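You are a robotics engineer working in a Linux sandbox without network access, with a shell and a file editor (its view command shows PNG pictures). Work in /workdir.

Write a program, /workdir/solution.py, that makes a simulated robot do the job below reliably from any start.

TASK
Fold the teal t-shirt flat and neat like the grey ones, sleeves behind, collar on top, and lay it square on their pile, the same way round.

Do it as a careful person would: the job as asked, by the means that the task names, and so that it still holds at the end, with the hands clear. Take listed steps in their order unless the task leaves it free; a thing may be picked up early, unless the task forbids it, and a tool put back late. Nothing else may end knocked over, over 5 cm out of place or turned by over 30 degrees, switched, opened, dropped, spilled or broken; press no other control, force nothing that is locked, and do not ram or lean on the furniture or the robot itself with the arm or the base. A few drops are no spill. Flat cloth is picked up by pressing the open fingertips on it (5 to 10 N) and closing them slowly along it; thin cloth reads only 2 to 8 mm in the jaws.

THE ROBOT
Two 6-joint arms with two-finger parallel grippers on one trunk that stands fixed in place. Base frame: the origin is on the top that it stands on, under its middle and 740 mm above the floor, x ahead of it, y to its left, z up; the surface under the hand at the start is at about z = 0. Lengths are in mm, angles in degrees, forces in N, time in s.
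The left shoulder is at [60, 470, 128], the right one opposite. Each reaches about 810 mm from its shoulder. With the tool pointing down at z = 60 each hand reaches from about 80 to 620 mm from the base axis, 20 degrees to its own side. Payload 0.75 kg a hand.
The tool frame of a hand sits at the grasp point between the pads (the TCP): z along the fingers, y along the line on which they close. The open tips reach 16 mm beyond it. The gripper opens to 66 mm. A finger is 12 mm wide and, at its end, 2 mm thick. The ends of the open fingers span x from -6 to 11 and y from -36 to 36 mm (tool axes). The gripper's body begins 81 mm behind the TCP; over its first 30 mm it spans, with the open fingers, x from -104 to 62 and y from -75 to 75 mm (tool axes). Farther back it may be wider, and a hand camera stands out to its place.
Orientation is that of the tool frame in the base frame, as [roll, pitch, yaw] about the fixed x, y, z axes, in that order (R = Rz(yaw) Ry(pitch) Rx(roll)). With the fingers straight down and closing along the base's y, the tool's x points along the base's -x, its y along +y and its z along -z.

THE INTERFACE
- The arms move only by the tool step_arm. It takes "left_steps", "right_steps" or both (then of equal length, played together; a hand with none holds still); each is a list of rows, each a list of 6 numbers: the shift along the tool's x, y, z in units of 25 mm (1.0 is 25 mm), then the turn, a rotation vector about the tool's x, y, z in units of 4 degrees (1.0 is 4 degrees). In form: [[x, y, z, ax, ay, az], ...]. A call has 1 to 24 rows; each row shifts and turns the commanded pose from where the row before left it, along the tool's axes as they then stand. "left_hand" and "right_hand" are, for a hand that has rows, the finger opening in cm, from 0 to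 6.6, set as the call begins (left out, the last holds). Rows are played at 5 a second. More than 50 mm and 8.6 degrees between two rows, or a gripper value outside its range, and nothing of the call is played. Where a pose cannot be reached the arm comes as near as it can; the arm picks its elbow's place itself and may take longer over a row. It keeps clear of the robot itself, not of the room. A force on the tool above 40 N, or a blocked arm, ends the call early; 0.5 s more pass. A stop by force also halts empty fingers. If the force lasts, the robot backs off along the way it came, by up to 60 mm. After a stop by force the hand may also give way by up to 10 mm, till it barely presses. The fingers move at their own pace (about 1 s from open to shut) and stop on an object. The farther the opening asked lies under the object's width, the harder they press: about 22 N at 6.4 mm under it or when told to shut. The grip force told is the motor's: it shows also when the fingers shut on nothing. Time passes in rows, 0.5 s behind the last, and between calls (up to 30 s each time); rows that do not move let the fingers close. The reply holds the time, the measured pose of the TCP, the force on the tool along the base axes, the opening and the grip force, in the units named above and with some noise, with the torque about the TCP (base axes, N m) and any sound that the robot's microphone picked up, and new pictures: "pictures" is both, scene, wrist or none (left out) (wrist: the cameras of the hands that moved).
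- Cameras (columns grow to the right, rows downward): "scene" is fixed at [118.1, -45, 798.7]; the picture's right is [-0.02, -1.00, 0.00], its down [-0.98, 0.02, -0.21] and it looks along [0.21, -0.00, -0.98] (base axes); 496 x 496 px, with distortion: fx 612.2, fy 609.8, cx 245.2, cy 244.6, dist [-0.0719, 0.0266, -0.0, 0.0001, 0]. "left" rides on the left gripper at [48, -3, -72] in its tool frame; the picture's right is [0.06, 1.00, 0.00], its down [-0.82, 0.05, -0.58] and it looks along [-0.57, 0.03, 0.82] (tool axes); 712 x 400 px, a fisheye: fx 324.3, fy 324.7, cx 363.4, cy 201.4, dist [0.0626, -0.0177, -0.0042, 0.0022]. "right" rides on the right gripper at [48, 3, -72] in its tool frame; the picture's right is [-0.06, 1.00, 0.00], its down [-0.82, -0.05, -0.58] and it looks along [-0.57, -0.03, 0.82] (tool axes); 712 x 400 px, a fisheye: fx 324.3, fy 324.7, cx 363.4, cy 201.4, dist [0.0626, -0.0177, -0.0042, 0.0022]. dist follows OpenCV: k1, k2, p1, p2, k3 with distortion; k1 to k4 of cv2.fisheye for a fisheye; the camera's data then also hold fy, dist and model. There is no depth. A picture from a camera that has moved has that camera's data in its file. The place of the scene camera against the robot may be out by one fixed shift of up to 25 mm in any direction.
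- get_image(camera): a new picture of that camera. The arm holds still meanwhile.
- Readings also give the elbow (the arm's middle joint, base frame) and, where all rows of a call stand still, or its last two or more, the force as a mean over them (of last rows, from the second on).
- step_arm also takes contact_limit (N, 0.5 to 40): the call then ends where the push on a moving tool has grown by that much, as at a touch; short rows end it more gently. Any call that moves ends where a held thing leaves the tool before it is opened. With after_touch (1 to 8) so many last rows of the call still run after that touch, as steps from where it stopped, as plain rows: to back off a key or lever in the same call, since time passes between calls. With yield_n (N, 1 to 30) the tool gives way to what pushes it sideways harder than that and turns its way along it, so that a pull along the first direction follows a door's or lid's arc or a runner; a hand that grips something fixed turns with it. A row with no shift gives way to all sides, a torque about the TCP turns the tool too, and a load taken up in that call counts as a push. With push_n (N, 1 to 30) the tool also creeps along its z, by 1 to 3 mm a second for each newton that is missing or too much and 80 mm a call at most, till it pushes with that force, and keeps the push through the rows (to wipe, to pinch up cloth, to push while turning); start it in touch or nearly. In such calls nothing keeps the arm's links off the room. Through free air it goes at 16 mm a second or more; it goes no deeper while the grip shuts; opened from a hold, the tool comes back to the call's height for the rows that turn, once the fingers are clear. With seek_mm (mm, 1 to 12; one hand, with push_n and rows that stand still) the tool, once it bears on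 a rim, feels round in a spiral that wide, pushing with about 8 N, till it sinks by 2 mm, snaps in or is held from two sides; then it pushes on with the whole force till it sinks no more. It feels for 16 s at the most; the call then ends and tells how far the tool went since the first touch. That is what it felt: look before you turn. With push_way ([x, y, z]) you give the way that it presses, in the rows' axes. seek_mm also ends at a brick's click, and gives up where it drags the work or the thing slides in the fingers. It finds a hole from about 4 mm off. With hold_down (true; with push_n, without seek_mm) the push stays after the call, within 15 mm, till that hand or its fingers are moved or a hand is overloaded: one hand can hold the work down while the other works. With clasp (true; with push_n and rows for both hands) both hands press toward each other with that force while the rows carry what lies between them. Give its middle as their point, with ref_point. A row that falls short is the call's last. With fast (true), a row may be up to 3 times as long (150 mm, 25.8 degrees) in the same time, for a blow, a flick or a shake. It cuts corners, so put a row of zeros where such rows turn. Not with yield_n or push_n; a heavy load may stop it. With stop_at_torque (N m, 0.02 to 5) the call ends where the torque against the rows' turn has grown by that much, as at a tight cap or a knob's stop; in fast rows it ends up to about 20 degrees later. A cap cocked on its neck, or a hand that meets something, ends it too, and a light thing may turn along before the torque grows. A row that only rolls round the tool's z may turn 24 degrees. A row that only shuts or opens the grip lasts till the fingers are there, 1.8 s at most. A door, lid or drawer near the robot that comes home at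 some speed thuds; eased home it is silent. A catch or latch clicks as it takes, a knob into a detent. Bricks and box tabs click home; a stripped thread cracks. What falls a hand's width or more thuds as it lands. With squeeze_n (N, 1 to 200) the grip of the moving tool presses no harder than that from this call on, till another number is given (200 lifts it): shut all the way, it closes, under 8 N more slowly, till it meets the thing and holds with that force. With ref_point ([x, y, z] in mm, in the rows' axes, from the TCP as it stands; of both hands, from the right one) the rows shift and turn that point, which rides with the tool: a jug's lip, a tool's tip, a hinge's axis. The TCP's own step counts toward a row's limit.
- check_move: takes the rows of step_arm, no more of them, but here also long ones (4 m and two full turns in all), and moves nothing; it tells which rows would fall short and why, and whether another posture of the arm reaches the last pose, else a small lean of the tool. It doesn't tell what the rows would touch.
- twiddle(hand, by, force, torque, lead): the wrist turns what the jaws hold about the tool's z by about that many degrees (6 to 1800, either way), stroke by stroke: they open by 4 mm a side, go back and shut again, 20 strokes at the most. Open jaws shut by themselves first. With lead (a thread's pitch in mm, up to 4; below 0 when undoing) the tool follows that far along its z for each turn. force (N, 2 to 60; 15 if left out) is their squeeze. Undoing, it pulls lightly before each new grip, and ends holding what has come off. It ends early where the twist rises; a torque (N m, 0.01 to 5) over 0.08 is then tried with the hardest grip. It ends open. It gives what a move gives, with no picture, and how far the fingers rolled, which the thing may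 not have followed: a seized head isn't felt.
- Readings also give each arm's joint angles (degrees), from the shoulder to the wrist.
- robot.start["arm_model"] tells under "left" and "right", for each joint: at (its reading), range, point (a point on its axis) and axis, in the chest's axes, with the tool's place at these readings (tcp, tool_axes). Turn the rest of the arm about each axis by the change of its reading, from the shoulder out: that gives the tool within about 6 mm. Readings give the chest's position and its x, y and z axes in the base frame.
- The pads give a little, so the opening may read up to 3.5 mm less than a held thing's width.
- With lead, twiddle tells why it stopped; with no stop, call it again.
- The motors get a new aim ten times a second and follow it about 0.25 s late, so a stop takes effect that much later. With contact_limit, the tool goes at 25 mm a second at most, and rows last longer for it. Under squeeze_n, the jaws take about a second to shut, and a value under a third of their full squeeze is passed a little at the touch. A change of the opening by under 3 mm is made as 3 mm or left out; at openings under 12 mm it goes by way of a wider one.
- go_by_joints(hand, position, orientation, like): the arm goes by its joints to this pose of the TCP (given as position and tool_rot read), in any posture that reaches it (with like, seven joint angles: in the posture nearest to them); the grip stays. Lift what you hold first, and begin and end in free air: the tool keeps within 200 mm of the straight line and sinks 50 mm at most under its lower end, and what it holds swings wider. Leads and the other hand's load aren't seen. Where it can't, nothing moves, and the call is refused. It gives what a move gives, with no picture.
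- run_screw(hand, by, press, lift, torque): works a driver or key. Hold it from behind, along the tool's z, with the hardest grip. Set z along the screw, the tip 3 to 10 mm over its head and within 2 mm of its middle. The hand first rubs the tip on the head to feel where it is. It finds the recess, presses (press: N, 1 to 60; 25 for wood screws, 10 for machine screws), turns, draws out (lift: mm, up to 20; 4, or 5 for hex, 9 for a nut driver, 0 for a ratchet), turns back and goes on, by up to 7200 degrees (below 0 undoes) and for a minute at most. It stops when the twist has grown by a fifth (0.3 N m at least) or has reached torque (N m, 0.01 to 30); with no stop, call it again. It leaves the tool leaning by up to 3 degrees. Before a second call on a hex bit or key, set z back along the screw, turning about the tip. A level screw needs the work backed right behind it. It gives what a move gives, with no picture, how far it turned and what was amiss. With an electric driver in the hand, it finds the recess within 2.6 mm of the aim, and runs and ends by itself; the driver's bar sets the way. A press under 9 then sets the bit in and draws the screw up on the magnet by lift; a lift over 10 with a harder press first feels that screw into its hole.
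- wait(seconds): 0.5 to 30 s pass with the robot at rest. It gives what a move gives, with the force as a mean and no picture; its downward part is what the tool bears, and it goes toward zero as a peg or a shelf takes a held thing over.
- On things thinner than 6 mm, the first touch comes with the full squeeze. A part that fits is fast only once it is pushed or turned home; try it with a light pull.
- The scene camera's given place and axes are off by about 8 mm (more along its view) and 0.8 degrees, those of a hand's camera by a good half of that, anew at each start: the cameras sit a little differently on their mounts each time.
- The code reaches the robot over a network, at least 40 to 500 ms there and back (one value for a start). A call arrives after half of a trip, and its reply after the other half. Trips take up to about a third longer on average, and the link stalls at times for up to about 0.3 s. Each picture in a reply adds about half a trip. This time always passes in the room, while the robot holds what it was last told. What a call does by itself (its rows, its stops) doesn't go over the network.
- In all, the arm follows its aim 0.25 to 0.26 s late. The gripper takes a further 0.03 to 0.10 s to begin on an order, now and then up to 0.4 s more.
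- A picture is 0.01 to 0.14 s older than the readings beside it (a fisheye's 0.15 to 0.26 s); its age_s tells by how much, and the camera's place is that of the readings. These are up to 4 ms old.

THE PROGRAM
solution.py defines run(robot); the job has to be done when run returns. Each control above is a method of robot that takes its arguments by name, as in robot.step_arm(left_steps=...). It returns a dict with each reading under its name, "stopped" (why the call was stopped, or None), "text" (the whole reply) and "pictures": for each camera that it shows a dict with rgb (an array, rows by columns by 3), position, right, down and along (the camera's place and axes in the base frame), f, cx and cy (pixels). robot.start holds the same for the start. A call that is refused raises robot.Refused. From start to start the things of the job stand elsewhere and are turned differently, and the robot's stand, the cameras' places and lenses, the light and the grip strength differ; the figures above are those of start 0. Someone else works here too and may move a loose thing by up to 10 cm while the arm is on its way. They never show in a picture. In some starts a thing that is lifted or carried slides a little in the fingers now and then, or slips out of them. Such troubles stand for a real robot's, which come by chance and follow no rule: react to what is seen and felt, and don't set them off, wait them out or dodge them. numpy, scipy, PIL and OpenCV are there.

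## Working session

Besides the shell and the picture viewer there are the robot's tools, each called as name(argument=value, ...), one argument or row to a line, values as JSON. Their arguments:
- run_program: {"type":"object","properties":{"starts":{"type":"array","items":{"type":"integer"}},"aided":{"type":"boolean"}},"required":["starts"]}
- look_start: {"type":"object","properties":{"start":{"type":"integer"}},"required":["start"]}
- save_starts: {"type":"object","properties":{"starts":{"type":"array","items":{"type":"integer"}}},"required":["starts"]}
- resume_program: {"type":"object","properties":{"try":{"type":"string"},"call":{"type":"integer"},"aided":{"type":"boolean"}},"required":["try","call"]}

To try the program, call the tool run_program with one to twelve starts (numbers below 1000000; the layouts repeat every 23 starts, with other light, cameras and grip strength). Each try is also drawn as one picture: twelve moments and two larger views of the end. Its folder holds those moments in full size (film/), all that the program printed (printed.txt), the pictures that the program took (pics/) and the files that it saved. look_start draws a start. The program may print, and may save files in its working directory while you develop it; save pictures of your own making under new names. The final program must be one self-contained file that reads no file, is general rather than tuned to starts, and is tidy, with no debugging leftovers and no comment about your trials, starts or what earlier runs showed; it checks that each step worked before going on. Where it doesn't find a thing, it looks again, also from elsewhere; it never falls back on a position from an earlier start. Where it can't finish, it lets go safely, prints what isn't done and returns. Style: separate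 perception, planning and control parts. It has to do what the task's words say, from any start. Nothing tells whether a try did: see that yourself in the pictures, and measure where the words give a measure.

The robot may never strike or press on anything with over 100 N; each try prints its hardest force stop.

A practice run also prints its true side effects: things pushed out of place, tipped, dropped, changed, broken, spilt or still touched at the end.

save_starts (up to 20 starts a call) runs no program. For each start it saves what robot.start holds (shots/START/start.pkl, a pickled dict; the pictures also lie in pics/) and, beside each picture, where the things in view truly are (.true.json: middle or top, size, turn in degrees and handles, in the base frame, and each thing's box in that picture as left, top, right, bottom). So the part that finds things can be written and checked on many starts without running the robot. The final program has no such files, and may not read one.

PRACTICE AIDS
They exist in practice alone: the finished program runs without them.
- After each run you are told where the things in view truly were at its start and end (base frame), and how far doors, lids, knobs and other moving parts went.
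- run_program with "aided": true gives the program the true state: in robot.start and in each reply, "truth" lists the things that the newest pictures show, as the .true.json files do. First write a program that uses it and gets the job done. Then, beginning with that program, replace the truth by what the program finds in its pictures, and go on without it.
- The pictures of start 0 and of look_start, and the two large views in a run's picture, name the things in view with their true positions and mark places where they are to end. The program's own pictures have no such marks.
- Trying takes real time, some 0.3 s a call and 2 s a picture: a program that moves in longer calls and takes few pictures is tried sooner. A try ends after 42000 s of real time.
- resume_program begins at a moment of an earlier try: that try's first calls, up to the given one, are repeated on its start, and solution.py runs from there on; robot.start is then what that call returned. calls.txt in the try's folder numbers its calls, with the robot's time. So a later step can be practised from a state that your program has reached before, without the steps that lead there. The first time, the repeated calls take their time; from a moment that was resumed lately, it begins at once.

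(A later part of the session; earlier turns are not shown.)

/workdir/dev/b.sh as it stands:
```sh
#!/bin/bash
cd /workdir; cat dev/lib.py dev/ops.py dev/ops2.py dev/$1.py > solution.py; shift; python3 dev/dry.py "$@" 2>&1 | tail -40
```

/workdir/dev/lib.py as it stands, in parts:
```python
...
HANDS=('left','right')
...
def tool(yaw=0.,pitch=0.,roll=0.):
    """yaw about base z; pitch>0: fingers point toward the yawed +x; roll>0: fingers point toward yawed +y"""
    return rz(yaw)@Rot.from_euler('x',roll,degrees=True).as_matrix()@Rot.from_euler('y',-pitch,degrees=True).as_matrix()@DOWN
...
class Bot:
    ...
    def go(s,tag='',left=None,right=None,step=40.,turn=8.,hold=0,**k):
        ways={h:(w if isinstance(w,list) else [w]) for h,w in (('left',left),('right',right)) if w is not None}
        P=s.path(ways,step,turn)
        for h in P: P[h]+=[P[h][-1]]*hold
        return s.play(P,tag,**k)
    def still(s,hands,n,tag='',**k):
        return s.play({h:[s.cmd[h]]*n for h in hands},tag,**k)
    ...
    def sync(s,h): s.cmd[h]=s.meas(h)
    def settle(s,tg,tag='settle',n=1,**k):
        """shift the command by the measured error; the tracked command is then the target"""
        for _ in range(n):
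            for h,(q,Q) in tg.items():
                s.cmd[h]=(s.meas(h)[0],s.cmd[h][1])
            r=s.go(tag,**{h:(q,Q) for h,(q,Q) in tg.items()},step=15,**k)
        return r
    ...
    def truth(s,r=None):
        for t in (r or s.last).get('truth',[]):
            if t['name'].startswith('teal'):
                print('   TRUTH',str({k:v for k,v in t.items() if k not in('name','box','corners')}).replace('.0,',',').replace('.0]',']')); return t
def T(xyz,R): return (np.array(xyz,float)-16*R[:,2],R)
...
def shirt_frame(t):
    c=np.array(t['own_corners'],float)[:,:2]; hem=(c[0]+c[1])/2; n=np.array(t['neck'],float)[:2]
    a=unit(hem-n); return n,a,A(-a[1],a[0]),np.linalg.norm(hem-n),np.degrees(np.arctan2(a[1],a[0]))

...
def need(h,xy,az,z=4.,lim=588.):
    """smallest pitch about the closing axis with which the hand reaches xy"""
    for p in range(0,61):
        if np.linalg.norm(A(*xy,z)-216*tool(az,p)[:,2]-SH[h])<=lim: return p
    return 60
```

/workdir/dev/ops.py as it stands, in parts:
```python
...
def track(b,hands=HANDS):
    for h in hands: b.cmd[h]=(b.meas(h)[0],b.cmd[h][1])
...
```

View /workdir/tmp/o.png

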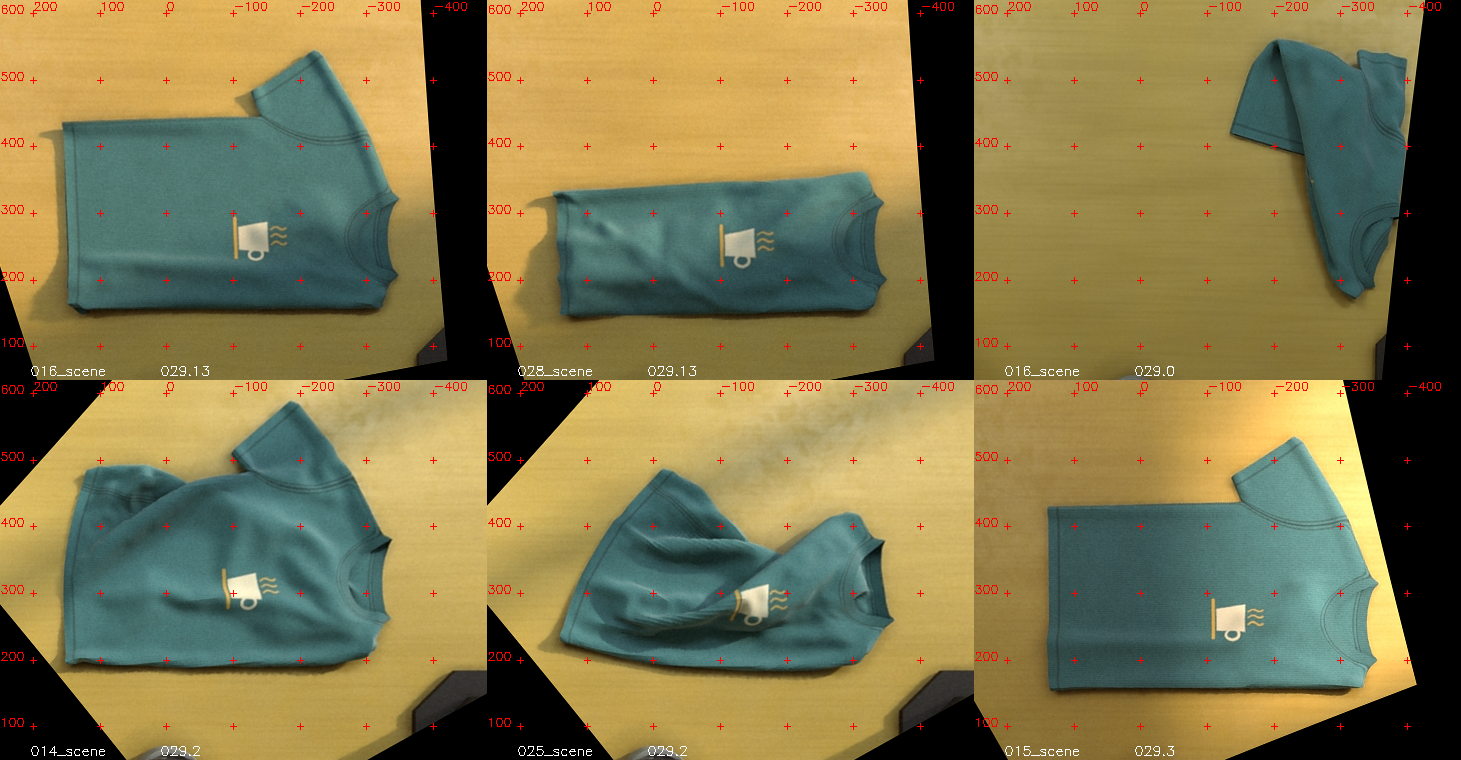

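```bash
cd /workdir; python3 - <<'E'
import glob,re
for f in sorted(glob.glob('runs/*/printed.txt')):
    L=open(f).read().split('\n'); ev=[]
    for i,l in enumerate(L):
        m=re.match(r'\[(\d+)\] (\S+) t=([\d.]+)',l)
        if m: ev.append((m.group(2),float(m.group(3)),L[i+1],L[i+2]))
    for i,e in enumerate(ev):
        if e[0]=='close':
            o=f'{f[5:17]:12s} dt={e[1]-ev[i-1][1]:.1f}'
            for k in (2,3):
                g=lambda s:re.search(r'gap=([\d.]+) gf=([\d.]+)',s).groups()
                z=lambda s:re.search(r'tip=\[(.*?)\]',s).group(1).split()[-1]
                F=lambda s:re.search(r'F=\[(.*?)\]',s).group(1).split()[-1]
                try: o+=f' | g0={g(ev[i-1][k])[0]:>4} z={z(e[k]):>4} Fz={F(ev[i-1][k]):>4},{F(e[k]):>4} '+' '.join('%4s/%4s'%g(x[k]) for x in ev[i:i+3])
                except Exception as x: pass
            print(o)
E
```

```text
004_start13/ dt=3.8
005_start13/ dt=6.1
006_start13/ dt=2.2
007_start13/ dt=6.0 | g0=30.0 z=  3. Fz=  6.,  7.  4.2/ 9.2  3.9/ 8.3  3.9/ 8.1 | g0=30.0 z=  6. Fz= 10.,  8.  3.9/10.8  3.9/ 9.9  3.9/10.0
008_start13/ dt=5.9 | g0=30.0 z=  3. Fz=  6.,  8.  4.2/ 8.1  3.9/ 7.6  3.6/ 7.2 | g0=30.0 z=  6. Fz=  9.,  8.  3.4/27.0  3.1/26.9  3.1/26.5
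009_start13/ dt=6.0 | g0=30.0 z=  2. Fz= 12.,  8.  3.1/ 7.3  2.2/ 4.3  2.2/ 4.0 | g0=30.2 z=  3. Fz= 12.,  7.  3.4/27.6  3.1/27.3  3.1/27.0
010_start13/ dt=2.4 | g0=36.1 z=  5. Fz= 10.,  7.  4.8/26.9  4.5/27.2  4.5/27.0 | g0=36.4 z=  3. Fz= 11.,  8.  3.1/26.3  3.1/27.2  3.1/26.6
011_start13/ dt=1.7 | g0=40.3 z=  7. Fz=  7.,  6.  3.6/27.1  3.6/26.9  3.4/27.1 | g0=24.9 z=225. Fz=  2.,  0. 24.9/ 0.0 24.9/ 0.0 24.9/ 0.1
012_start13/ dt=6.0 | g0=30.0 z=  7. Fz=  7.,  6.  3.6/ 5.4  3.1/ 3.4  2.0/27.0 | g0=29.7 z=  3. Fz=  6.,  7.  3.6/27.1  3.4/26.3  3.1/27.1
013_start13/ dt=1.6 | g0=30.0 z=  4. Fz=  6.,  6.  2.2/27.4  2.0/26.9  2.0/27.0 | g0=30.2 z=  4. Fz=  6.,  6.  3.4/27.1  3.4/26.3  3.4/27.1
014_start13/ dt=6.0 | g0=30.2 z=  2. Fz= 15., 13.  2.8/ 5.4  2.2/ 4.9  2.2/ 4.6 | g0=30.2 z=  3. Fz= 10., 10.  4.2/ 8.2  3.6/ 6.2  3.6/ 5.8
015_start13/ dt=6.0 | g0=25.8 z=  6. Fz=  8.,  8.  3.1/27.4  3.1/26.4  3.1/26.4 | g0=26.0 z=  6. Fz= 11.,  9.  6.4/ 3.8  1.7/26.0  1.7/25.9
015_start13/ dt=2.2 | g0=25.8 z=  7. Fz=  8.,  5.  1.7/26.9  1.7/26.8  1.7/27.2 | g0=25.5 z= 12. Fz=  8.,  9.  2.5/26.8  2.2/27.4  2.0/27.3
016_start13/ dt=6.1 | g0=33.6 z=  2. Fz= 14., 16.  2.2/27.0  2.0/27.0  2.0/27.6 | g0=33.9 z=  5. Fz= 11., 12.  4.2/ 6.1  3.6/ 5.2  3.6/ 4.6
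017_start13/ dt=1.8 | g0=33.6 z=  3. Fz= 12.,  9.  2.2/26.9  2.2/26.9  2.2/26.7 | g0=25.5 z=207. Fz= -1., -1. 25.5/ 0.1 25.5/ 0.0 25.5/ 0.0
018_start13/ dt=6.0 | g0=26.0 z=  6. Fz=  7.,  6.  3.4/22.4  3.4/21.7  3.1/21.7 | g0=26.0 z=  6. Fz= 12., 12.  7.6/ 2.8  2.2/20.2  2.2/19.8
018_start13/ dt=1.7 | g0=34.2 z=  3. Fz= 12.,  9.  2.2/26.8  2.2/27.0 16.2/ 0.0 | g0=33.9 z=  4. Fz=  6.,  6.  2.2/26.8  2.2/27.0 16.2/ 0.0
023_start13/ dt=1.7 | g0=33.9 z=  2. Fz= 13., 13.  2.5/27.3  2.5/27.2  2.2/27.2 | g0=33.9 z=  3. Fz=  7.,  6.  2.2/27.0  2.2/27.1  2.2/27.0
024_start13/ dt=1.8 | g0=34.2 z=  4. Fz=  8.,  6.  2.2/27.3  2.2/26.7  2.2/26.5 | g0=34.4 z= 16. Fz=  8.,  9.  3.9/27.0  3.4/26.9  3.4/26.5
027_start13/ dt=1.9 | g0=50.4 z=  7. Fz=  6.,  8.  4.5/27.0  4.2/27.0  3.9/26.6 | g0=50.4 z= 17. Fz=  8., 10.  4.2/26.9  4.2/27.4  3.9/26.6
028_start13/ dt=1.6 | g0=25.8 z=  3. Fz=  6.,  5.  2.8/27.4  2.8/27.2  2.2/27.0 | g0=25.8 z=  7. Fz= 12., 12.  2.0/27.0  2.0/26.9  1.7/26.5
029_start0/p dt=6.0 | g0=26.0 z=  2. Fz=  3.,  2.  0.0/12.4  0.0/12.2  0.0/12.8 | g0=25.6 z=  1. Fz= 10.,  9.  5.2/ 4.4  5.0/ 4.4  4.2/ 3.1
029_start0/p dt=1.9 | g0=26.2 z= -1. Fz=  9.,  6.  0.0/16.3  0.0/15.9  0.0/16.0 | g0=26.2 z=  4. Fz= 10., 10.  4.4/13.8  3.6/22.3  3.4/22.4
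029_start13/ dt=1.8 | g0=25.8 z=  3. Fz=  5., 10.  3.1/25.0  3.1/24.5  2.5/23.2 | g0=25.8 z=  7. Fz= 12., 11.  2.0/21.6  2.0/21.3  2.0/20.7
029_start13/ dt=5.9 | g0=25.8 z=  3. Fz= 11., 10.  2.8/ 5.4  2.5/ 4.9  2.5/ 4.8 | g0=25.8 z=  2. Fz=  9., 10.  5.3/ 3.6  3.4/26.9  3.1/27.3
029_start2/p dt=2.0 | g0=26.3 z=  3. Fz=  9.,  8.  1.9/24.9  1.9/24.6  1.5/24.4 | g0=26.3 z=  1. Fz=  9., 11.  1.9/31.7  1.5/32.1  1.1/32.2
029_start2/p dt=1.9 | g0=26.6 z=  2. Fz= 12., 12.  0.0/24.6  0.0/25.1  0.0/24.9 | g0=26.3 z=  2. Fz= 12., 13.  2.6/22.5  2.6/21.4  2.2/21.2
029_start3/p dt=6.3 | g0=26.1 z=  3. Fz=  4.,  4.  5.3/ 5.9  5.0/ 5.9  4.0/ 3.8 | g0=25.7 z=  2. Fz=  8.,  8.  5.0/ 6.3  5.0/ 5.9  4.3/ 4.4
029_start3/p dt=6.2 | g0=26.1 z=  3. Fz= 11., 12.  7.6/ 2.8  0.0/ 8.8 | g0=26.4 z=  3. Fz= 14., 14.  7.6/ 4.3  3.6/22.3
```

```bash
cd /workdir; cat dev/mont.py; ls runs/029_start2/pics; R=runs/029_start2/pics; python3 dev/mont.py tmp/a.png 4 0.75 $R/000_scene.png $R/010_scene.png $R/011_scene.png $R/012_scene.png runs/029_start3/pics/000_scene.png runs/029_start3/pics/011_scene.png runs/029_start3/pics/012_scene.png runs/029_start3/pics/013_scene.png; sed -n 18,45p runs/029_start2/printed.txt | cut -c1-220
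```

```text
import sys, numpy as np, cv2
# usage: mont.py out cols scale files...   (hand pictures are turned upright with a trailing ^)
out,cols,sc=sys.argv[1],int(sys.argv[2]),float(sys.argv[3]); ims=[]
for f in sys.argv[4:]:
    rot=f.endswith('^'); f=f.rstrip('^'); im=cv2.imread(f)
    if rot: im=im[::-1,::-1]
    im=cv2.resize(im,None,fx=sc,fy=sc,interpolation=cv2.INTER_AREA if sc<1 else cv2.INTER_CUBIC)
    cv2.putText(im,f.split('/')[-1][:-4],(4,14),0,.5,(0,0,255),1); ims.append(im)
rows=[]
for i in range(0,len(ims),cols):
    r=ims[i:i+cols]; H=max(a.shape[0] for a in r)
    rows.append(np.hstack([np.pad(a,((0,H-a.shape[0]),(0,0),(0,0))) for a in r]))
W=max(r.shape[1] for r in rows)
cv2.imwrite(out,np.vstack([np.pad(r,((0,0),(0,W-r.shape[1]),(0,0))) for r in rows]))
000_left.json
000_left.png
000_right.json
000_right.png
000_scene.json
000_scene.png
010_left.json
010_left.png
010_right.json
010_right.png
010_scene.json
010_scene.png
011_left.json
011_left.png
011_right.json
011_right.png
011_scene.json
011_scene.png
012_left.json
012_left.png
012_right.json
012_right.png
012_scene.json
012_scene.png
014_scene.json
014_scene.png
022_left.json
022_left.png
022_right.json
022_right.png
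022_scene.json
022_scene.png
023_left.json
023_left.png
023_right.json
023_right.png
023_scene.json
023_scene.png
025_scene.json
025_scene.png
    l tip=[502. 118.   3.] e=[ 1. -2. -6.] r=[-0.1 -0.1 -0.3] w=572 F=[-1.  1.  8.] gap=1.9 gf=24.9
    r tip=[86. -5.  1.] e=[-0.  1. -8.] r=[ 0.2 -0.2  0.6] w=473 F=[-0. -1. 11.] gap=1.9 gf=31.7
[7] lift t=12.7 rt=41 stop=None
    l tip=[502. 110.  35.] e=[ -3.   4. -25.] r=[ 1.6  1.8 -0.4] w=581 F=[ 6. -5.  0.] gap=1.9 gf=24.6
    r tip=[ 88. -22.  42.] e=[ -3.  -1. -18.] r=[-1.6 -0.1 -0. ] w=473 F=[ 1.  4. -1.] gap=1.5 gf=32.1
   TRUTH {'centre': [299, -48, 5], 'top_z': 48, 'own_corners': [[599, -129, 2], [494, 179, 8], [94, 140, 2], [260, -337, 2]], 'lies_open': 0.96, 'neck': [84, -105, 2]}
[8] lift t=17.9 rt=76 stop=None
    l tip=[558. 126. 417.] e=[ 3. -6. 18.] r=[ 0.6  0.6 -0.6] w=580 F=[ 1. -2.  2.] gap=1.5 gf=24.4
    r tip=[ 556. -297.  408.] e=[1. 5. 9.] r=[-0.1  1.2  0.4] w=574 F=[-3. -1. -2.] gap=1.1 gf=32.2
   TRUTH {'centre': [562, -113, 250], 'top_z': 419, 'own_corners': [[549, 119, 150], [548, 127, 336], [500, -260, 262], [629, -214, 40]], 'lies_open': 0.22, 'neck': [563, -307, 299]}
[9] lay1 t=21.0 rt=98 stop=None
    l tip=[366. 135. 172.] e=[ 1.  3. -8.] r=[ 1.3  0.8 -0.5] w=457 F=[ 3. -4.  0.] gap=1.5 gf=24.2
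    r tip=[ 365. -304.  178.] e=[ 1. -1. -2.] r=[-0.6  1.1  0.4] w=409 F=[4. 3. 0.] gap=1.1 gf=32.0
   TRUTH {'centre': [409, -119, 55], 'top_z': 186, 'own_corners': [[483, 114, 6], [361, 135, 88], [317, -257, 33], [602, -221, 4]], 'lies_open': 0.48, 'neck': [392, -330, 69]}
[10] lay2 t=24.3 rt=139 stop=None
    l tip=[181. 135.  28.] e=[ 1.  3. 12.] r=[ 0.4 -0.1 -0.3] w=353 F=[ 0. -0.  1.] gap=1.5 gf=24.0
    r tip=[ 180. -306.   23.] e=[ 1. -4.  7.] r=[-0.4  0.2  0.2] w=217 F=[1. 3. 0.] gap=1.1 gf=31.7
   TRUTH {'centre': [324, -109, 9], 'top_z': 39, 'own_corners': [[435, 125, 4], [244, 139, 2], [297, -244, 5], [553, -193, 11]], 'lies_open': 0.77, 'neck': [298, -322, 5]}
[11] open t=25.6 rt=153 stop=None
    l tip=[180. 135.  27.] e=[ 0.  3. 11.] r=[ 0.2 -0.1 -0.4] w=351 F=[0. 1. 1.] gap=22.2 gf=0.1
    r tip=[ 180. -306.   23.] e=[ 0. -4.  7.] r=[-0.5  0.1  0.1] w=217 F=[1. 0. 0.] gap=22.2 gf=0.1
[12] up t=28.2 rt=158 stop=None
    l tip=[259. 403. 208.] e=[-1.  2.  8.] r=[ 0.4  0.5 -0.5] w=364 F=[-1.  1. -2.] gap=22.2 gf=0.0
    r tip=[ 220. -473.  303.] e=[ 0. -3.  3.] r=[-0.   0.6  0.1] w=423 F=[-1.  0. -3.] gap=22.2 gf=0.0
   TRUTH {'centre': [324, -109, 8], 'top_z': 38, 'own_corners': [[437, 124, 3], [245, 139, 2], [298, -243, 4], [553, -194, 11]], 'lies_open': 0.77, 'neck': [299, -323, 2]}
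   TRUTH {'centre': [324, -109, 8], 'top_z': 38, 'own_corners': [[437, 124, 3], [245, 139, 2], [298, -243, 4], [553, -194, 11]], 'lies_open': 0.77, 'neck': [299, -323, 2]}
[13] over t=30.6 rt=159 stop=None
    l tip=[368. 153.  63.] e=[-4.  6.  9.] r=[0.6 0.8 0. ] w=471 F=[-3.  3. -0.] gap=26.3 gf=0.0
```

View /workdir/tmp/a.png

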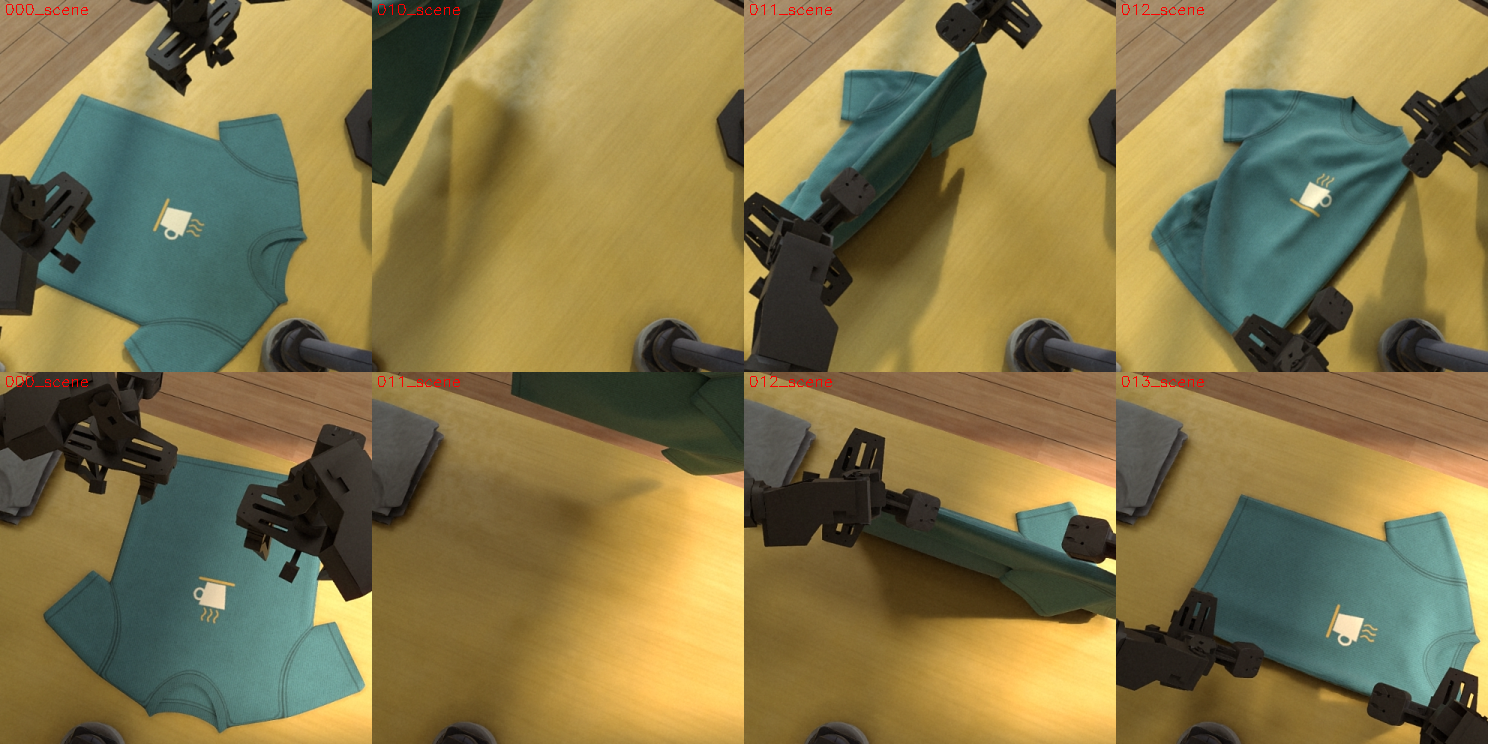

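View /workdir/runs/029_start2/film.png

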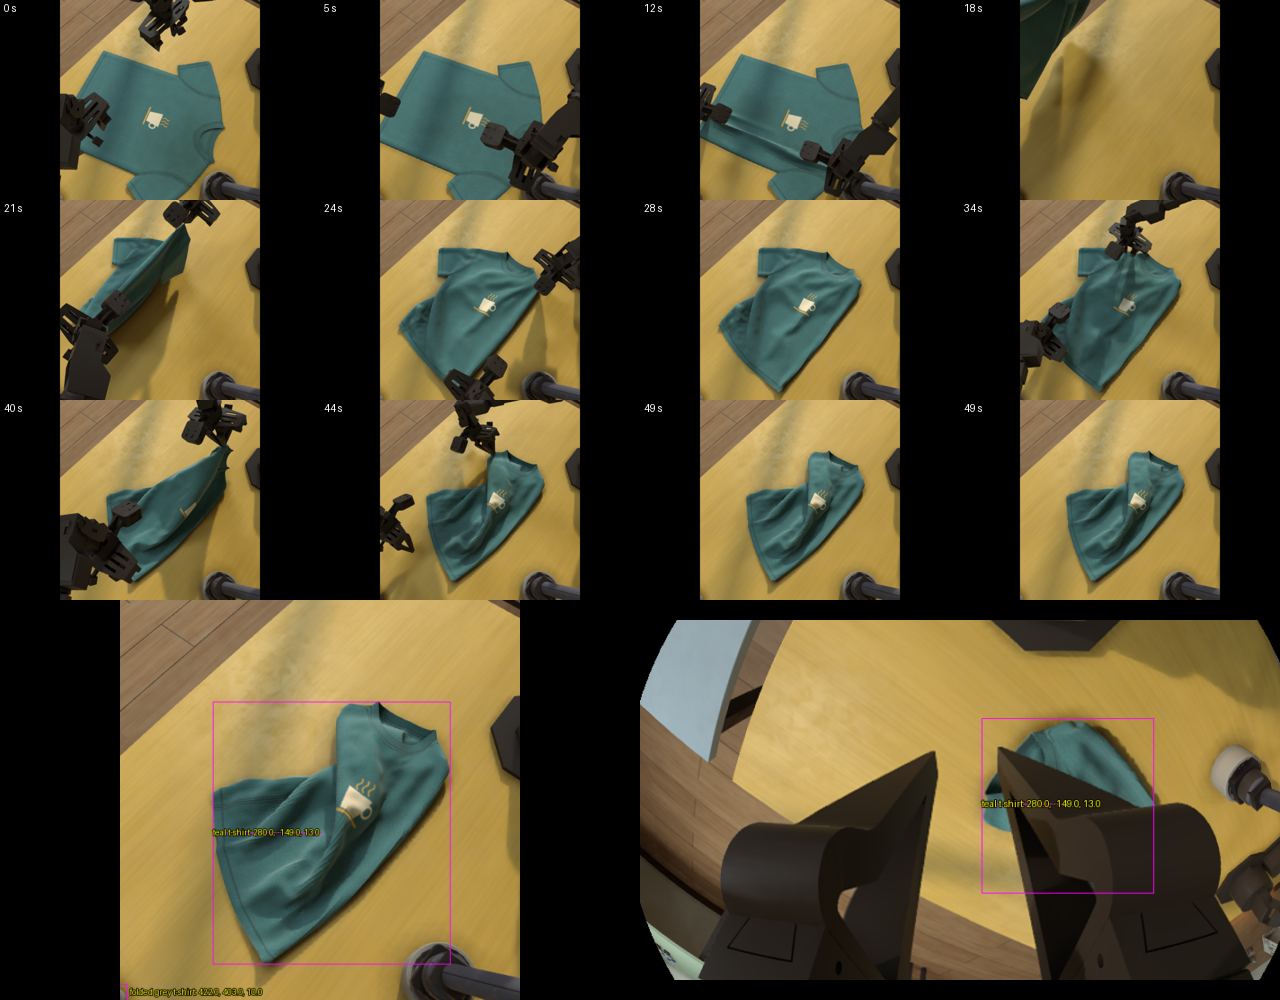

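```bash
cd /workdir; cat > dev/e21.py <<'E'
def run(robot):
    b=Bot(robot); t=b.truth(robot.start)
    n,a,l,L,yaw=shirt_frame(t)
    PAR=[(2.6,6,'n'),(4.0,6,'n'),(2.6,12,'n'),(4.0,12,'n'),(4.0,8,'slow'),(4.0,8,'push'),(5.5,8,'n'),(3.4,3,'n')]
    k0=int(abs(robot.start['left_position'][0]*10))%8
    spots=[(u,v) for u in (370,290,210,130) for v in ((135,-60),(60,-135))]
    for i,(u,(vl,vr)) in enumerate(spots):
        gap,f,mode=PAR[(i+k0)%8]
        xy={'left':n+a*u+l*vl,'right':n+a*u+l*vr}
        R={h:tool(0,need(h,xy[h],0)) for h in HANDS}
        if any(need(h,xy[h],0)>25 for h in HANDS): hs=[h for h in HANDS if need(h,xy[h],0)<=25]
        else: hs=list(HANDS)
        at=lambda h,z:T([*xy[h],z],R[h])
        b.go('over',**{h:[(b.cmd[h][0],None),at(h,45)] if i else [at(h,150),at(h,45)] for h in HANDS},**{h+'_hand':gap for h in HANDS},squeeze_n=200)
        b.go('low',**{h:at(h,14) for h in hs},step=15)
        b.settle({h:at(h,9) for h in hs})
        b.still(hs,4,'press',push_n=f); p=dict(b.last)
        kw={'slow':dict(squeeze_n=7),'push':dict(push_n=f),'n':{}}[mode]
        t0=b.last['clock']; b.still(hs,1 if mode!='push' else 8,'close',**kw,**{h+'_hand':0 for h in hs}); c=dict(b.last)
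        if mode=='slow': b.still(hs,1,'close2',squeeze_n=200,**{h+'_hand':0 for h in hs})
        track(b,hs)
        try: b.go('lift',**{h:at(h,50) for h in hs},step=16)
        except RuntimeError: pass
        e=dict(b.last)
        for h in hs: print(f"PINCH gap={gap} f={f} {mode} {h} u={u} tilt={need(h,xy[h],0)} Fz={p[h+'_force'][2]} {c[h+'_force'][2]} dt={c['clock']-t0:.1f} close {c[h+'_finger_gap']} {c[h+'_gripper_force']} lift {e[h+'_finger_gap']} {e[h+'_gripper_force']} {e['stopped']}")
        if e['stopped']:
            for h in hs: b.sync(h)
        track(b,hs)
        b.go('down',**{h:at(h,12) for h in hs},step=20)
        b.still(hs,1,'open',**{h+'_hand':gap for h in hs})
        track(b,hs)
        b.go('up',**{h:at(h,55) for h in hs},step=40)
E
dev/b.sh e21 | grep DRY | head -12
```

```text
DRY n=1  l j5 0 j6 60 j7 56..56 el 94 tilt 0 clear 106 pole 221 r j5 0 j6 61 j7 57..57 el 92 tilt 0 clear 106 pole 218
DRY n=3  l j5 0 j6 67 j7 56..56 el 94 tilt 0 clear 120 pole 221 r j5 0 j6 67 j7 57..57 el 92 tilt 0 clear 120 pole 218
DRY n=2  l j5 0 j6 64 j7 56..56 el 94 tilt 0 clear 109 pole 221 r j5 0 j6 64 j7 57..57 el 92 tilt 0 clear 109 pole 218
DRY n=1  l j5 0 j6 61 j7 56..56 el 94 tilt 0 clear 109 pole 221 r j5 0 j6 62 j7 57..57 el 92 tilt 0 clear 109 pole 218
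DRY n=2  l j5 0 j6 68 j7 56..56 el 93 tilt 0 clear 131 pole 221 r j5 0 j6 68 j7 57..57 el 91 tilt 0 clear 130 pole 218
DRY n=3  l j5 0 j6 74 j7 56..61 el 91 tilt 0 clear 142 pole 215 r j5 0 j6 68 j7 51..57 el 106 tilt 0 clear 142 pole 218
DRY n=3  l j5 0 j6 73 j7 61..61 el 74 tilt 0 clear 111 pole 215 r j5 0 j6 59 j7 51..51 el 108 tilt 0 clear 111 pole 234
DRY n=1  l j5 0 j6 69 j7 61..61 el 75 tilt 0 clear 106 pole 215 r j5 0 j6 55 j7 51..51 el 109 tilt 0 clear 106 pole 234
DRY n=4  l j5 0 j6 69 j7 61..61 el 75 tilt 0 clear 106 pole 215 r j5 0 j6 55 j7 51..51 el 109 tilt 0 clear 106 pole 234
DRY n=1  l j5 0 j6 69 j7 61..61 el 75 tilt 0 clear 106 pole 215 r j5 0 j6 55 j7 51..51 el 109 tilt 0 clear 106 pole 234
DRY n=3  l j5 0 j6 75 j7 61..61 el 74 tilt 0 clear 120 pole 215 r j5 0 j6 62 j7 51..51 el 108 tilt 0 clear 120 pole 234
DRY n=2  l j5 0 j6 72 j7 61..61 el 74 tilt 0 clear 109 pole 215 r j5 0 j6 58 j7 51..51 el 108 tilt 0 clear 109 pole 234
```

run_program(
  starts=[0,1,2,3,4,5,7,9,10,11,12,13],
  aided=true,
)

```text
start 0: the program ran to its end; ended at 117 s after 73 calls; force stops 0; side effects: none; picture: runs/030_start0/film.png
truly, at the start (base frame, mm): teal t-shirt middle [317.0, -9.0, 2.0], its own corners (two of the hem, then the upper outer ends) [[592.0, -167.0, 2.0], [559.0, 196.0, 3.0], [166.0, 253.0, 3.0], [216.0, -294.0, 3.0]], the middle of its top edge [94.0, -29.0, 2.0], 100% lying open; folded grey t-shirt middle [430.0, 408.0, 31.0], turned 91.0 degrees; folded grey t-shirt middle [422.0, 403.0, 10.0], turned 89.0 degrees
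truly, at the end (base frame, mm): teal t-shirt middle [323.0, -14.0, 6.0], its own corners (two of the hem, then the upper outer ends) [[573.0, -168.0, 2.0], [545.0, 153.0, 12.0], [196.0, 225.0, 3.0], [249.0, -254.0, 3.0]], the middle of its top edge [121.0, -42.0, 2.0], 85% lying open; folded grey t-shirt middle [422.0, 403.0, 10.0], turned 89.0 degrees; folded grey t-shirt middle [430.0, 408.0, 31.0], turned 91.0 degrees
 2. -10.] r=[ 1.6  0.7 -0.1] w=411 F=[-1. -0. -2.] gap=26.2 gf=0.0
    r tip=[229. -77.  43.] e=[  1.   1. -12.] r=[-2.   1.   0.1] w=456 F=[ 0. -1. -2.] gap=26.2 gf=0.0
[65] over t=106.0 rt=1632 stop=None
    l tip=[222.  44.  45.] e=[4. 2. 0.] r=[ 0.7  0.1 -0.6] w=477 F=[-1.  3. -0.] gap=40.1 gf=0.0
    r tip=[ 238. -150.   38.] e=[ 3.  2. -7.] r=[-1.4  0.8 -0.1] w=393 F=[ 2.  3. -1.] gap=40.3 gf=0.1
[66] low t=107.2 rt=1635 stop=None
    l tip=[224.  39.  19.] e=[ 5. -3.  5.] r=[ 0.4 -0.1 -0.4] w=474 F=[1. 0. 2.] gap=40.1 gf=0.0
    r tip=[ 238. -150.   16.] e=[3. 2. 2.] r=[-0.4  0.2  0. ] w=383 F=[1. 1. 1.] gap=40.3 gf=0.1
[67] settle t=108.0 rt=1645 stop=None
    l tip=[217.  43.   8.] e=[-1.  0. -1.] r=[ 0.4 -0.1 -0.4] w=466 F=[ 1. -0.  2.] gap=40.1 gf=0.0
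    r tip=[ 237. -152.   10.] e=[1. 0. 0.] r=[-0.3  0.2  0. ] w=378 F=[1. 0. 1.] gap=40.3 gf=0.0
[68] press t=110.0 rt=1679 stop=None
    l tip=[218.  39.   1.] e=[ 0. -3. -8.] r=[-0.6 -0.5 -0. ] w=465 F=[-1.  2. 19.] gap=40.5 gf=1.3
    r tip=[ 239. -148.    1.] e=[ 3.  4. -8.] r=[ 0.6 -0.3  0. ] w=376 F=[-2. -4. 19.] gap=39.9 gf=0.1
[69] close t=112.3 rt=1730 stop=None
    l tip=[219.  39.   0.] e=[ 1. -3. -9.] r=[-0.7 -0.3 -0.2] w=465 F=[ 1.  1. 15.] gap=3.6 gf=22.3
    r tip=[ 239. -145.    1.] e=[ 3.  6. -8.] r=[ 1.3 -0.8  0. ] w=376 F=[-1. -1. 20.] gap=3.1 gf=22.0
[70] lift t=113.7 rt=1765 stop=None
    l tip=[212.  47.  25.] e=[ -6.   4. -25.] r=[ 1.4  0.7 -0.6] w=469 F=[-0. -3. -2.] gap=3.6 gf=22.0
    r tip=[ 229. -159.   33.] e=[ -6.  -7. -17.] r=[-1.   0.6  0.1] w=378 F=[-1.  4. -2.] gap=3.1 gf=22.1
PINCH gap=4.0 f=12 n left u=130 tilt=0 Fz=18.6 15.3 dt=2.3 close 3.6 22.3 lift 3.6 22.0 None
PINCH gap=4.0 f=12 n right u=130 tilt=0 Fz=19.2 20.0 dt=2.3 close 3.1 22.0 lift 3.1 22.1 None
[71] down t=114.8 rt=1789 stop=None
    l tip=[217.  44.  24.] e=[-1.  1. 12.] r=[ 0.8  0.5 -0.6] w=471 F=[-1.  2.  1.] gap=3.4 gf=22.1
    r tip=[ 233. -153.   20.] e=[-2. -1.  8.] r=[-0.7  0.4  0.2] w=380 F=[-2. -1. -0.] gap=3.1 gf=22.1
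[72] open t=116.3 rt=1810 stop=None
    l tip=[218.  44.  23.] e=[ 0.  1. 11.] r=[ 0.9  0.6 -0.6] w=471 F=[-1.  3.  1.] gap=40.3 gf=0.1
    r tip=[ 235. -154.   20.] e=[-0. -2.  8.] r=[-0.6  0.3  0.1] w=380 F=[-2. -2.  1.] gap=40.1 gf=0.1
[73] up t=117.2 rt=1811 stop=None
    l tip=[218.  45.  42.] e=[ -0.   2. -13.] r=[ 2.   1.  -0.6] w=480 F=[ 1. -0. -3.] gap=40.3 gf=0.0
    r tip=[ 234. -153.   47.] e=[-1. -1. -8.] r=[-1.7  0.9  0.1] w=392 F=[ 0. -1. -2.] gap=40.1 gf=0.0

start 1: the program ran to its end; ended at 120 s after 73 calls; force stops 0; side effects: none; picture: runs/030_start1/film.png
truly, at the start (base frame, mm): teal t-shirt middle [304.0, -76.0, 2.0], its own corners (two of the hem, then the upper outer ends) [[555.0, -270.0, 2.0], [572.0, 95.0, 3.0], [190.0, 204.0, 3.0], [165.0, -344.0, 3.0]], the middle of its top edge [80.0, -65.0, 2.0], 100% lying open; folded grey t-shirt middle [430.0, 408.0, 31.0], turned 91.0 degrees; folded grey t-shirt middle [422.0, 403.0, 10.0], turned 89.0 degrees
truly, at the end (base frame, mm): teal t-shirt middle [310.0, -72.0, 6.0], its own corners (two of the hem, then the upper outer ends) [[524.0, -256.0, 13.0], [549.0, 73.0, 10.0], [218.0, 165.0, 3.0], [191.0, -278.0, 2.0]], the middle of its top edge [114.0, -51.0, 2.0], 81% lying open
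   4. -13.] r=[ 1.7  0.5 -0.3] w=456 F=[ 0. -1. -2.] gap=39.9 gf=0.1
    r tip=[ 206. -135.   44.] e=[ -1.  -4. -11.] r=[-1.8  0.7  0.4] w=395 F=[ 1. -0. -2.] gap=39.9 gf=0.0
[65] over t=109.2 rt=1631 stop=None
    l tip=[215.  -6.  41.] e=[ 2.  5. -4.] r=[ 0.6  0.2 -0.6] w=519 F=[-2.  4. -1.] gap=54.7 gf=0.1
    r tip=[ 204. -205.   42.] e=[ 1.  1. -3.] r=[-1.1  0.6  0.3] w=332 F=[2. 3. 1.] gap=54.7 gf=0.1
[66] low t=110.5 rt=1635 stop=None
    l tip=[215.  -9.  15.] e=[3. 2. 1.] r=[ 0.3  0.1 -0.5] w=515 F=[ 0. -1.  2.] gap=54.7 gf=0.1
    r tip=[ 204. -206.   17.] e=[1. 0. 3.] r=[-0.2  0.1  0.4] w=319 F=[-1.  1.  2.] gap=54.7 gf=0.1
[67] settle t=111.3 rt=1644 stop=None
    l tip=[213. -11.   9.] e=[ 0.  0. -0.] r=[ 0.3  0.1 -0.3] w=515 F=[-1.  1.  2.] gap=54.7 gf=0.0
    r tip=[ 204. -206.    9.] e=[ 0. -0. -0.] r=[-0.2  0.1  0.4] w=316 F=[0. 1. 1.] gap=54.7 gf=0.1
[68] press t=112.8 rt=1671 stop=None
    l tip=[213. -13.   5.] e=[ 0. -2. -4.] r=[-0.1 -0.1 -0.3] w=514 F=[-1.  0. 14.] gap=54.7 gf=0.2
    r tip=[ 205. -204.    2.] e=[ 2.  2. -7.] r=[ 0.5 -0.4  0.7] w=314 F=[-2. -3. 18.] gap=54.3 gf=0.2
[69] close t=115.3 rt=1728 stop=None
    l tip=[214. -15.   5.] e=[ 1. -4. -4.] r=[-0.6 -0.6 -0.5] w=514 F=[ 0.  1. 13.] gap=4.2 gf=19.8
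    r tip=[ 207. -203.    2.] e=[ 3.  3. -7.] r=[ 0.9 -0.6  0.3] w=314 F=[-0. -2. 17.] gap=3.4 gf=19.8
[70] lift t=116.6 rt=1759 stop=None
    l tip=[207.  -6.  27.] e=[ -5.   4. -23.] r=[ 1.8  0.4 -0.4] w=519 F=[ 0. -4. -1.] gap=4.2 gf=19.7
    r tip=[ 199. -212.   36.] e=[ -4.  -6. -14.] r=[-1.   0.7  0.5] w=322 F=[ 0.  3. -3.] gap=3.4 gf=19.6
PINCH gap=5.5 f=8 n left u=130 tilt=0 Fz=14.4 12.6 dt=2.5 close 4.2 19.8 lift 4.2 19.7 None
PINCH gap=5.5 f=8 n right u=130 tilt=0 Fz=17.5 17.0 dt=2.5 close 3.4 19.8 lift 3.4 19.6 None
[71] down t=117.7 rt=1785 stop=None
    l tip=[213. -10.  25.] e=[ 0.  1. 13.] r=[ 1.   0.2 -0.3] w=520 F=[-2.  4.  1.] gap=4.2 gf=20.0
    r tip=[ 204. -204.   21.] e=[1. 2. 9.] r=[-0.2  0.2  0.5] w=322 F=[ 0. -0.  1.] gap=3.4 gf=19.8
[72] open t=119.2 rt=1802 stop=None
    l tip=[215. -11.  25.] e=[ 2.  0. 13.] r=[ 0.9  0.2 -0.3] w=521 F=[-2.  3.  0.] gap=54.7 gf=0.0
    r tip=[ 205. -205.   19.] e=[1. 1. 7.] r=[-0.2 -0.   0. ] w=321 F=[0. 1. 2.] gap=55.1 gf=0.0
[73] up t=120.1 rt=1802 stop=None
    l tip=[214. -10.  39.] e=[  2.   1. -16.] r=[ 2.3  0.6 -0.3] w=528 F=[ 1. -1. -2.] gap=54.7 gf=0.1
    r tip=[ 202. -210.   47.] e=[-2. -4. -8.] r=[-1.4  0.7 -0.1] w=331 F=[-0. -0. -3.] gap=55.1 gf=0.0

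start 2: the program ran to its end; ended at 122 s after 73 calls; force stops 0; side effects: none; picture: runs/030_start2/film.png
truly, at the start (base frame, mm): teal t-shirt middle [300.0, -49.0, 2.0], its own corners (two of the hem, then the upper outer ends) [[602.0, -146.0, 2.0], [495.0, 202.0, 3.0], [98.0, 176.0, 2.0], [260.0, -348.0, 3.0]], the middle of its top edge [86.0, -115.0, 2.0], 100% lying open; folded grey t-shirt middle [430.0, 408.0, 31.0], turned 91.0 degrees; folded grey t-shirt middle [422.0, 403.0, 10.0], turned 89.0 degrees
truly, at the end (base frame, mm): teal t-shirt middle [304.0, -35.0, 6.0], its own corners (two of the hem, then the upper outer ends) [[582.0, -126.0, 2.0], [467.0, 182.0, 13.0], [127.0, 167.0, 1.0], [317.0, -273.0, 1.0]], the middle of its top edge [118.0, -104.0, 2.0], 82% lying open
-11.] r=[ 2.1  0.6 -0.3] w=458 F=[-0.  0. -3.] gap=25.9 gf=0.0
    r tip=[ 227. -136.   47.] e=[-0. -1. -8.] r=[-1.8  0.8  0.6] w=405 F=[ 0.  1. -1.] gap=25.5 gf=0.0
[65] over t=108.1 rt=1833 stop=None
    l tip=[189. -20.  42.] e=[-4. -1. -3.] r=[ 1.1  0.3 -0.2] w=527 F=[-1.  4. -0.] gap=40.0 gf=0.0
    r tip=[ 252. -202.   42.] e=[ 2.  4. -3.] r=[-1.2  0.8  0. ] w=360 F=[ 2.  3. -1.] gap=39.6 gf=0.0
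[66] low t=109.3 rt=1838 stop=None
    l tip=[191. -25.  15.] e=[-2. -6.  1.] r=[ 0.5  0.2 -0.3] w=524 F=[ 1. -0.  2.] gap=40.0 gf=0.1
    r tip=[ 253. -201.   18.] e=[3. 4. 4.] r=[-0.3  0.1  0.2] w=348 F=[-1.  1.  2.] gap=39.6 gf=0.0
[67] settle t=110.0 rt=1848 stop=None
    l tip=[191. -19.   5.] e=[-1.  0. -4.] r=[ 1.   0.4 -0.3] w=518 F=[ 0. -5.  3.] gap=40.0 gf=0.1
    r tip=[ 250. -206.   10.] e=[ 0. -0.  1.] r=[-0.3  0.1  0.2] w=341 F=[-0.  1.  1.] gap=39.6 gf=0.1
[68] press t=111.4 rt=1870 stop=None
    l tip=[191. -19.   4.] e=[-1. -0. -5.] r=[ 0.7  0.3 -0.3] w=518 F=[ 1. -2.  9.] gap=40.0 gf=0.3
    r tip=[ 251. -205.    2.] e=[ 1.  0. -7.] r=[ 0.  -0.1  0.3] w=338 F=[-0. -1.  9.] gap=39.6 gf=0.1
[69] close t=117.0 rt=1977 stop=None
    l tip=[193. -20.   4.] e=[ 0. -1. -5.] r=[ 0.4  0.1 -0.5] w=517 F=[-0. -3.  7.] gap=4.1 gf=10.4
    r tip=[ 252. -204.    2.] e=[ 2.  2. -7.] r=[ 0.6 -0.3  0.3] w=338 F=[-0.  1. 11.] gap=3.3 gf=31.9
[70] lift t=118.2 rt=1995 stop=None
    l tip=[192. -15.  34.] e=[ -1.   4. -16.] r=[ 2.1  0.6 -0.4] w=525 F=[ 0. -1. -2.] gap=3.7 gf=10.3
    r tip=[ 244. -211.   36.] e=[ -6.  -5. -14.] r=[-1.   1.   0.2] w=346 F=[ 1.  2. -2.] gap=3.3 gf=31.6
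PINCH gap=4.0 f=6 n left u=130 tilt=0 Fz=9.4 7.2 dt=5.6 close 4.1 10.4 lift 3.7 10.3 None
PINCH gap=4.0 f=6 n right u=130 tilt=0 Fz=9.2 11.1 dt=5.6 close 3.3 31.9 lift 3.3 31.6 None
[71] down t=119.1 rt=2004 stop=None
    l tip=[193. -21.  29.] e=[ 1. -2. 17.] r=[ 0.7  0.2 -0.5] w=525 F=[ 1. -0.  1.] gap=3.7 gf=10.2
    r tip=[ 251. -206.   21.] e=[1. 0. 9.] r=[-0.6  0.4  0.1] w=346 F=[-2. -0.  1.] gap=3.3 gf=31.7
[72] open t=120.7 rt=2013 stop=None
    l tip=[193. -22.  29.] e=[ 0. -2. 17.] r=[ 0.5  0.3 -0.5] w=524 F=[ 0. -0.  0.] gap=40.0 gf=0.0
    r tip=[ 252. -206.   21.] e=[2. 0. 9.] r=[-0.6  0.2  0.2] w=346 F=[-1. -1.  1.] gap=40.3 gf=0.0
[73] up t=121.5 rt=2014 stop=None
    l tip=[191. -14.  36.] e=[ -1.   4. -19.] r=[ 2.5  0.9 -0.5] w=527 F=[-1. -0. -1.] gap=40.0 gf=0.0
    r tip=[ 250. -207.   47.] e=[-0. -1. -8.] r=[-1.3  0.8  0. ] w=356 F=[ 1.  1. -2.] gap=40.3 gf=0.0

start 3: the program ran to its end; ended at 141 s after 73 calls; force stops 0; side effects: none; picture: runs/030_start3/film.png
truly, at the start (base frame, mm): teal t-shirt middle [334.0, -75.0, 2.0], its own corners (two of the hem, then the upper outer ends) [[620.0, -213.0, 2.0], [561.0, 147.0, 3.0], [165.0, 176.0, 3.0], [253.0, -366.0, 3.0]], the middle of its top edge [113.0, -111.0, 2.0], 100% lying open; folded grey t-shirt middle [430.0, 408.0, 31.0], turned 91.0 degrees; folded grey t-shirt middle [422.0, 403.0, 10.0], turned 89.0 degrees
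truly, at the end (base frame, mm): teal t-shirt middle [343.0, -70.0, 6.0], its own corners (two of the hem, then the upper outer ends) [[601.0, -207.0, 3.0], [524.0, 128.0, 12.0], [215.0, 151.0, 1.0], [279.0, -314.0, 1.0]], the middle of its top edge [144.0, -77.0, 2.0], 82% lying open
14.] r=[ 1.9  0.7 -0.5] w=479 F=[ 0.  0. -2.] gap=40.3 gf=0.1
    r tip=[ 251. -154.   44.] e=[  0.  -5. -11.] r=[-1.5  0.9  0.2] w=398 F=[ 1.  0. -2.] gap=39.9 gf=0.0
[65] over t=124.8 rt=1941 stop=None
    l tip=[231. -30.  42.] e=[-0.  1. -3.] r=[ 0.7  0.2 -0.6] w=547 F=[-2.  6. -0.] gap=26.1 gf=0.1
    r tip=[ 263. -224.   42.] e=[ 0. -0. -3.] r=[-1.1  0.9  0. ] w=349 F=[ 2.  3. -0.] gap=26.1 gf=0.1
[66] low t=126.3 rt=1942 stop=None
    l tip=[233. -33.  17.] e=[ 1. -2.  2.] r=[ 0.3 -0.  -0.5] w=543 F=[ 1. -2.  1.] gap=26.1 gf=0.1
    r tip=[ 264. -223.   16.] e=[1. 1. 2.] r=[-0.3  0.3  0.1] w=339 F=[1. 1. 2.] gap=26.1 gf=0.1
[67] settle t=127.3 rt=1944 stop=None
    l tip=[232. -31.   9.] e=[ 0. -0. -0.] r=[ 0.3 -0.  -0.5] w=539 F=[ 1. -1.  2.] gap=26.1 gf=0.0
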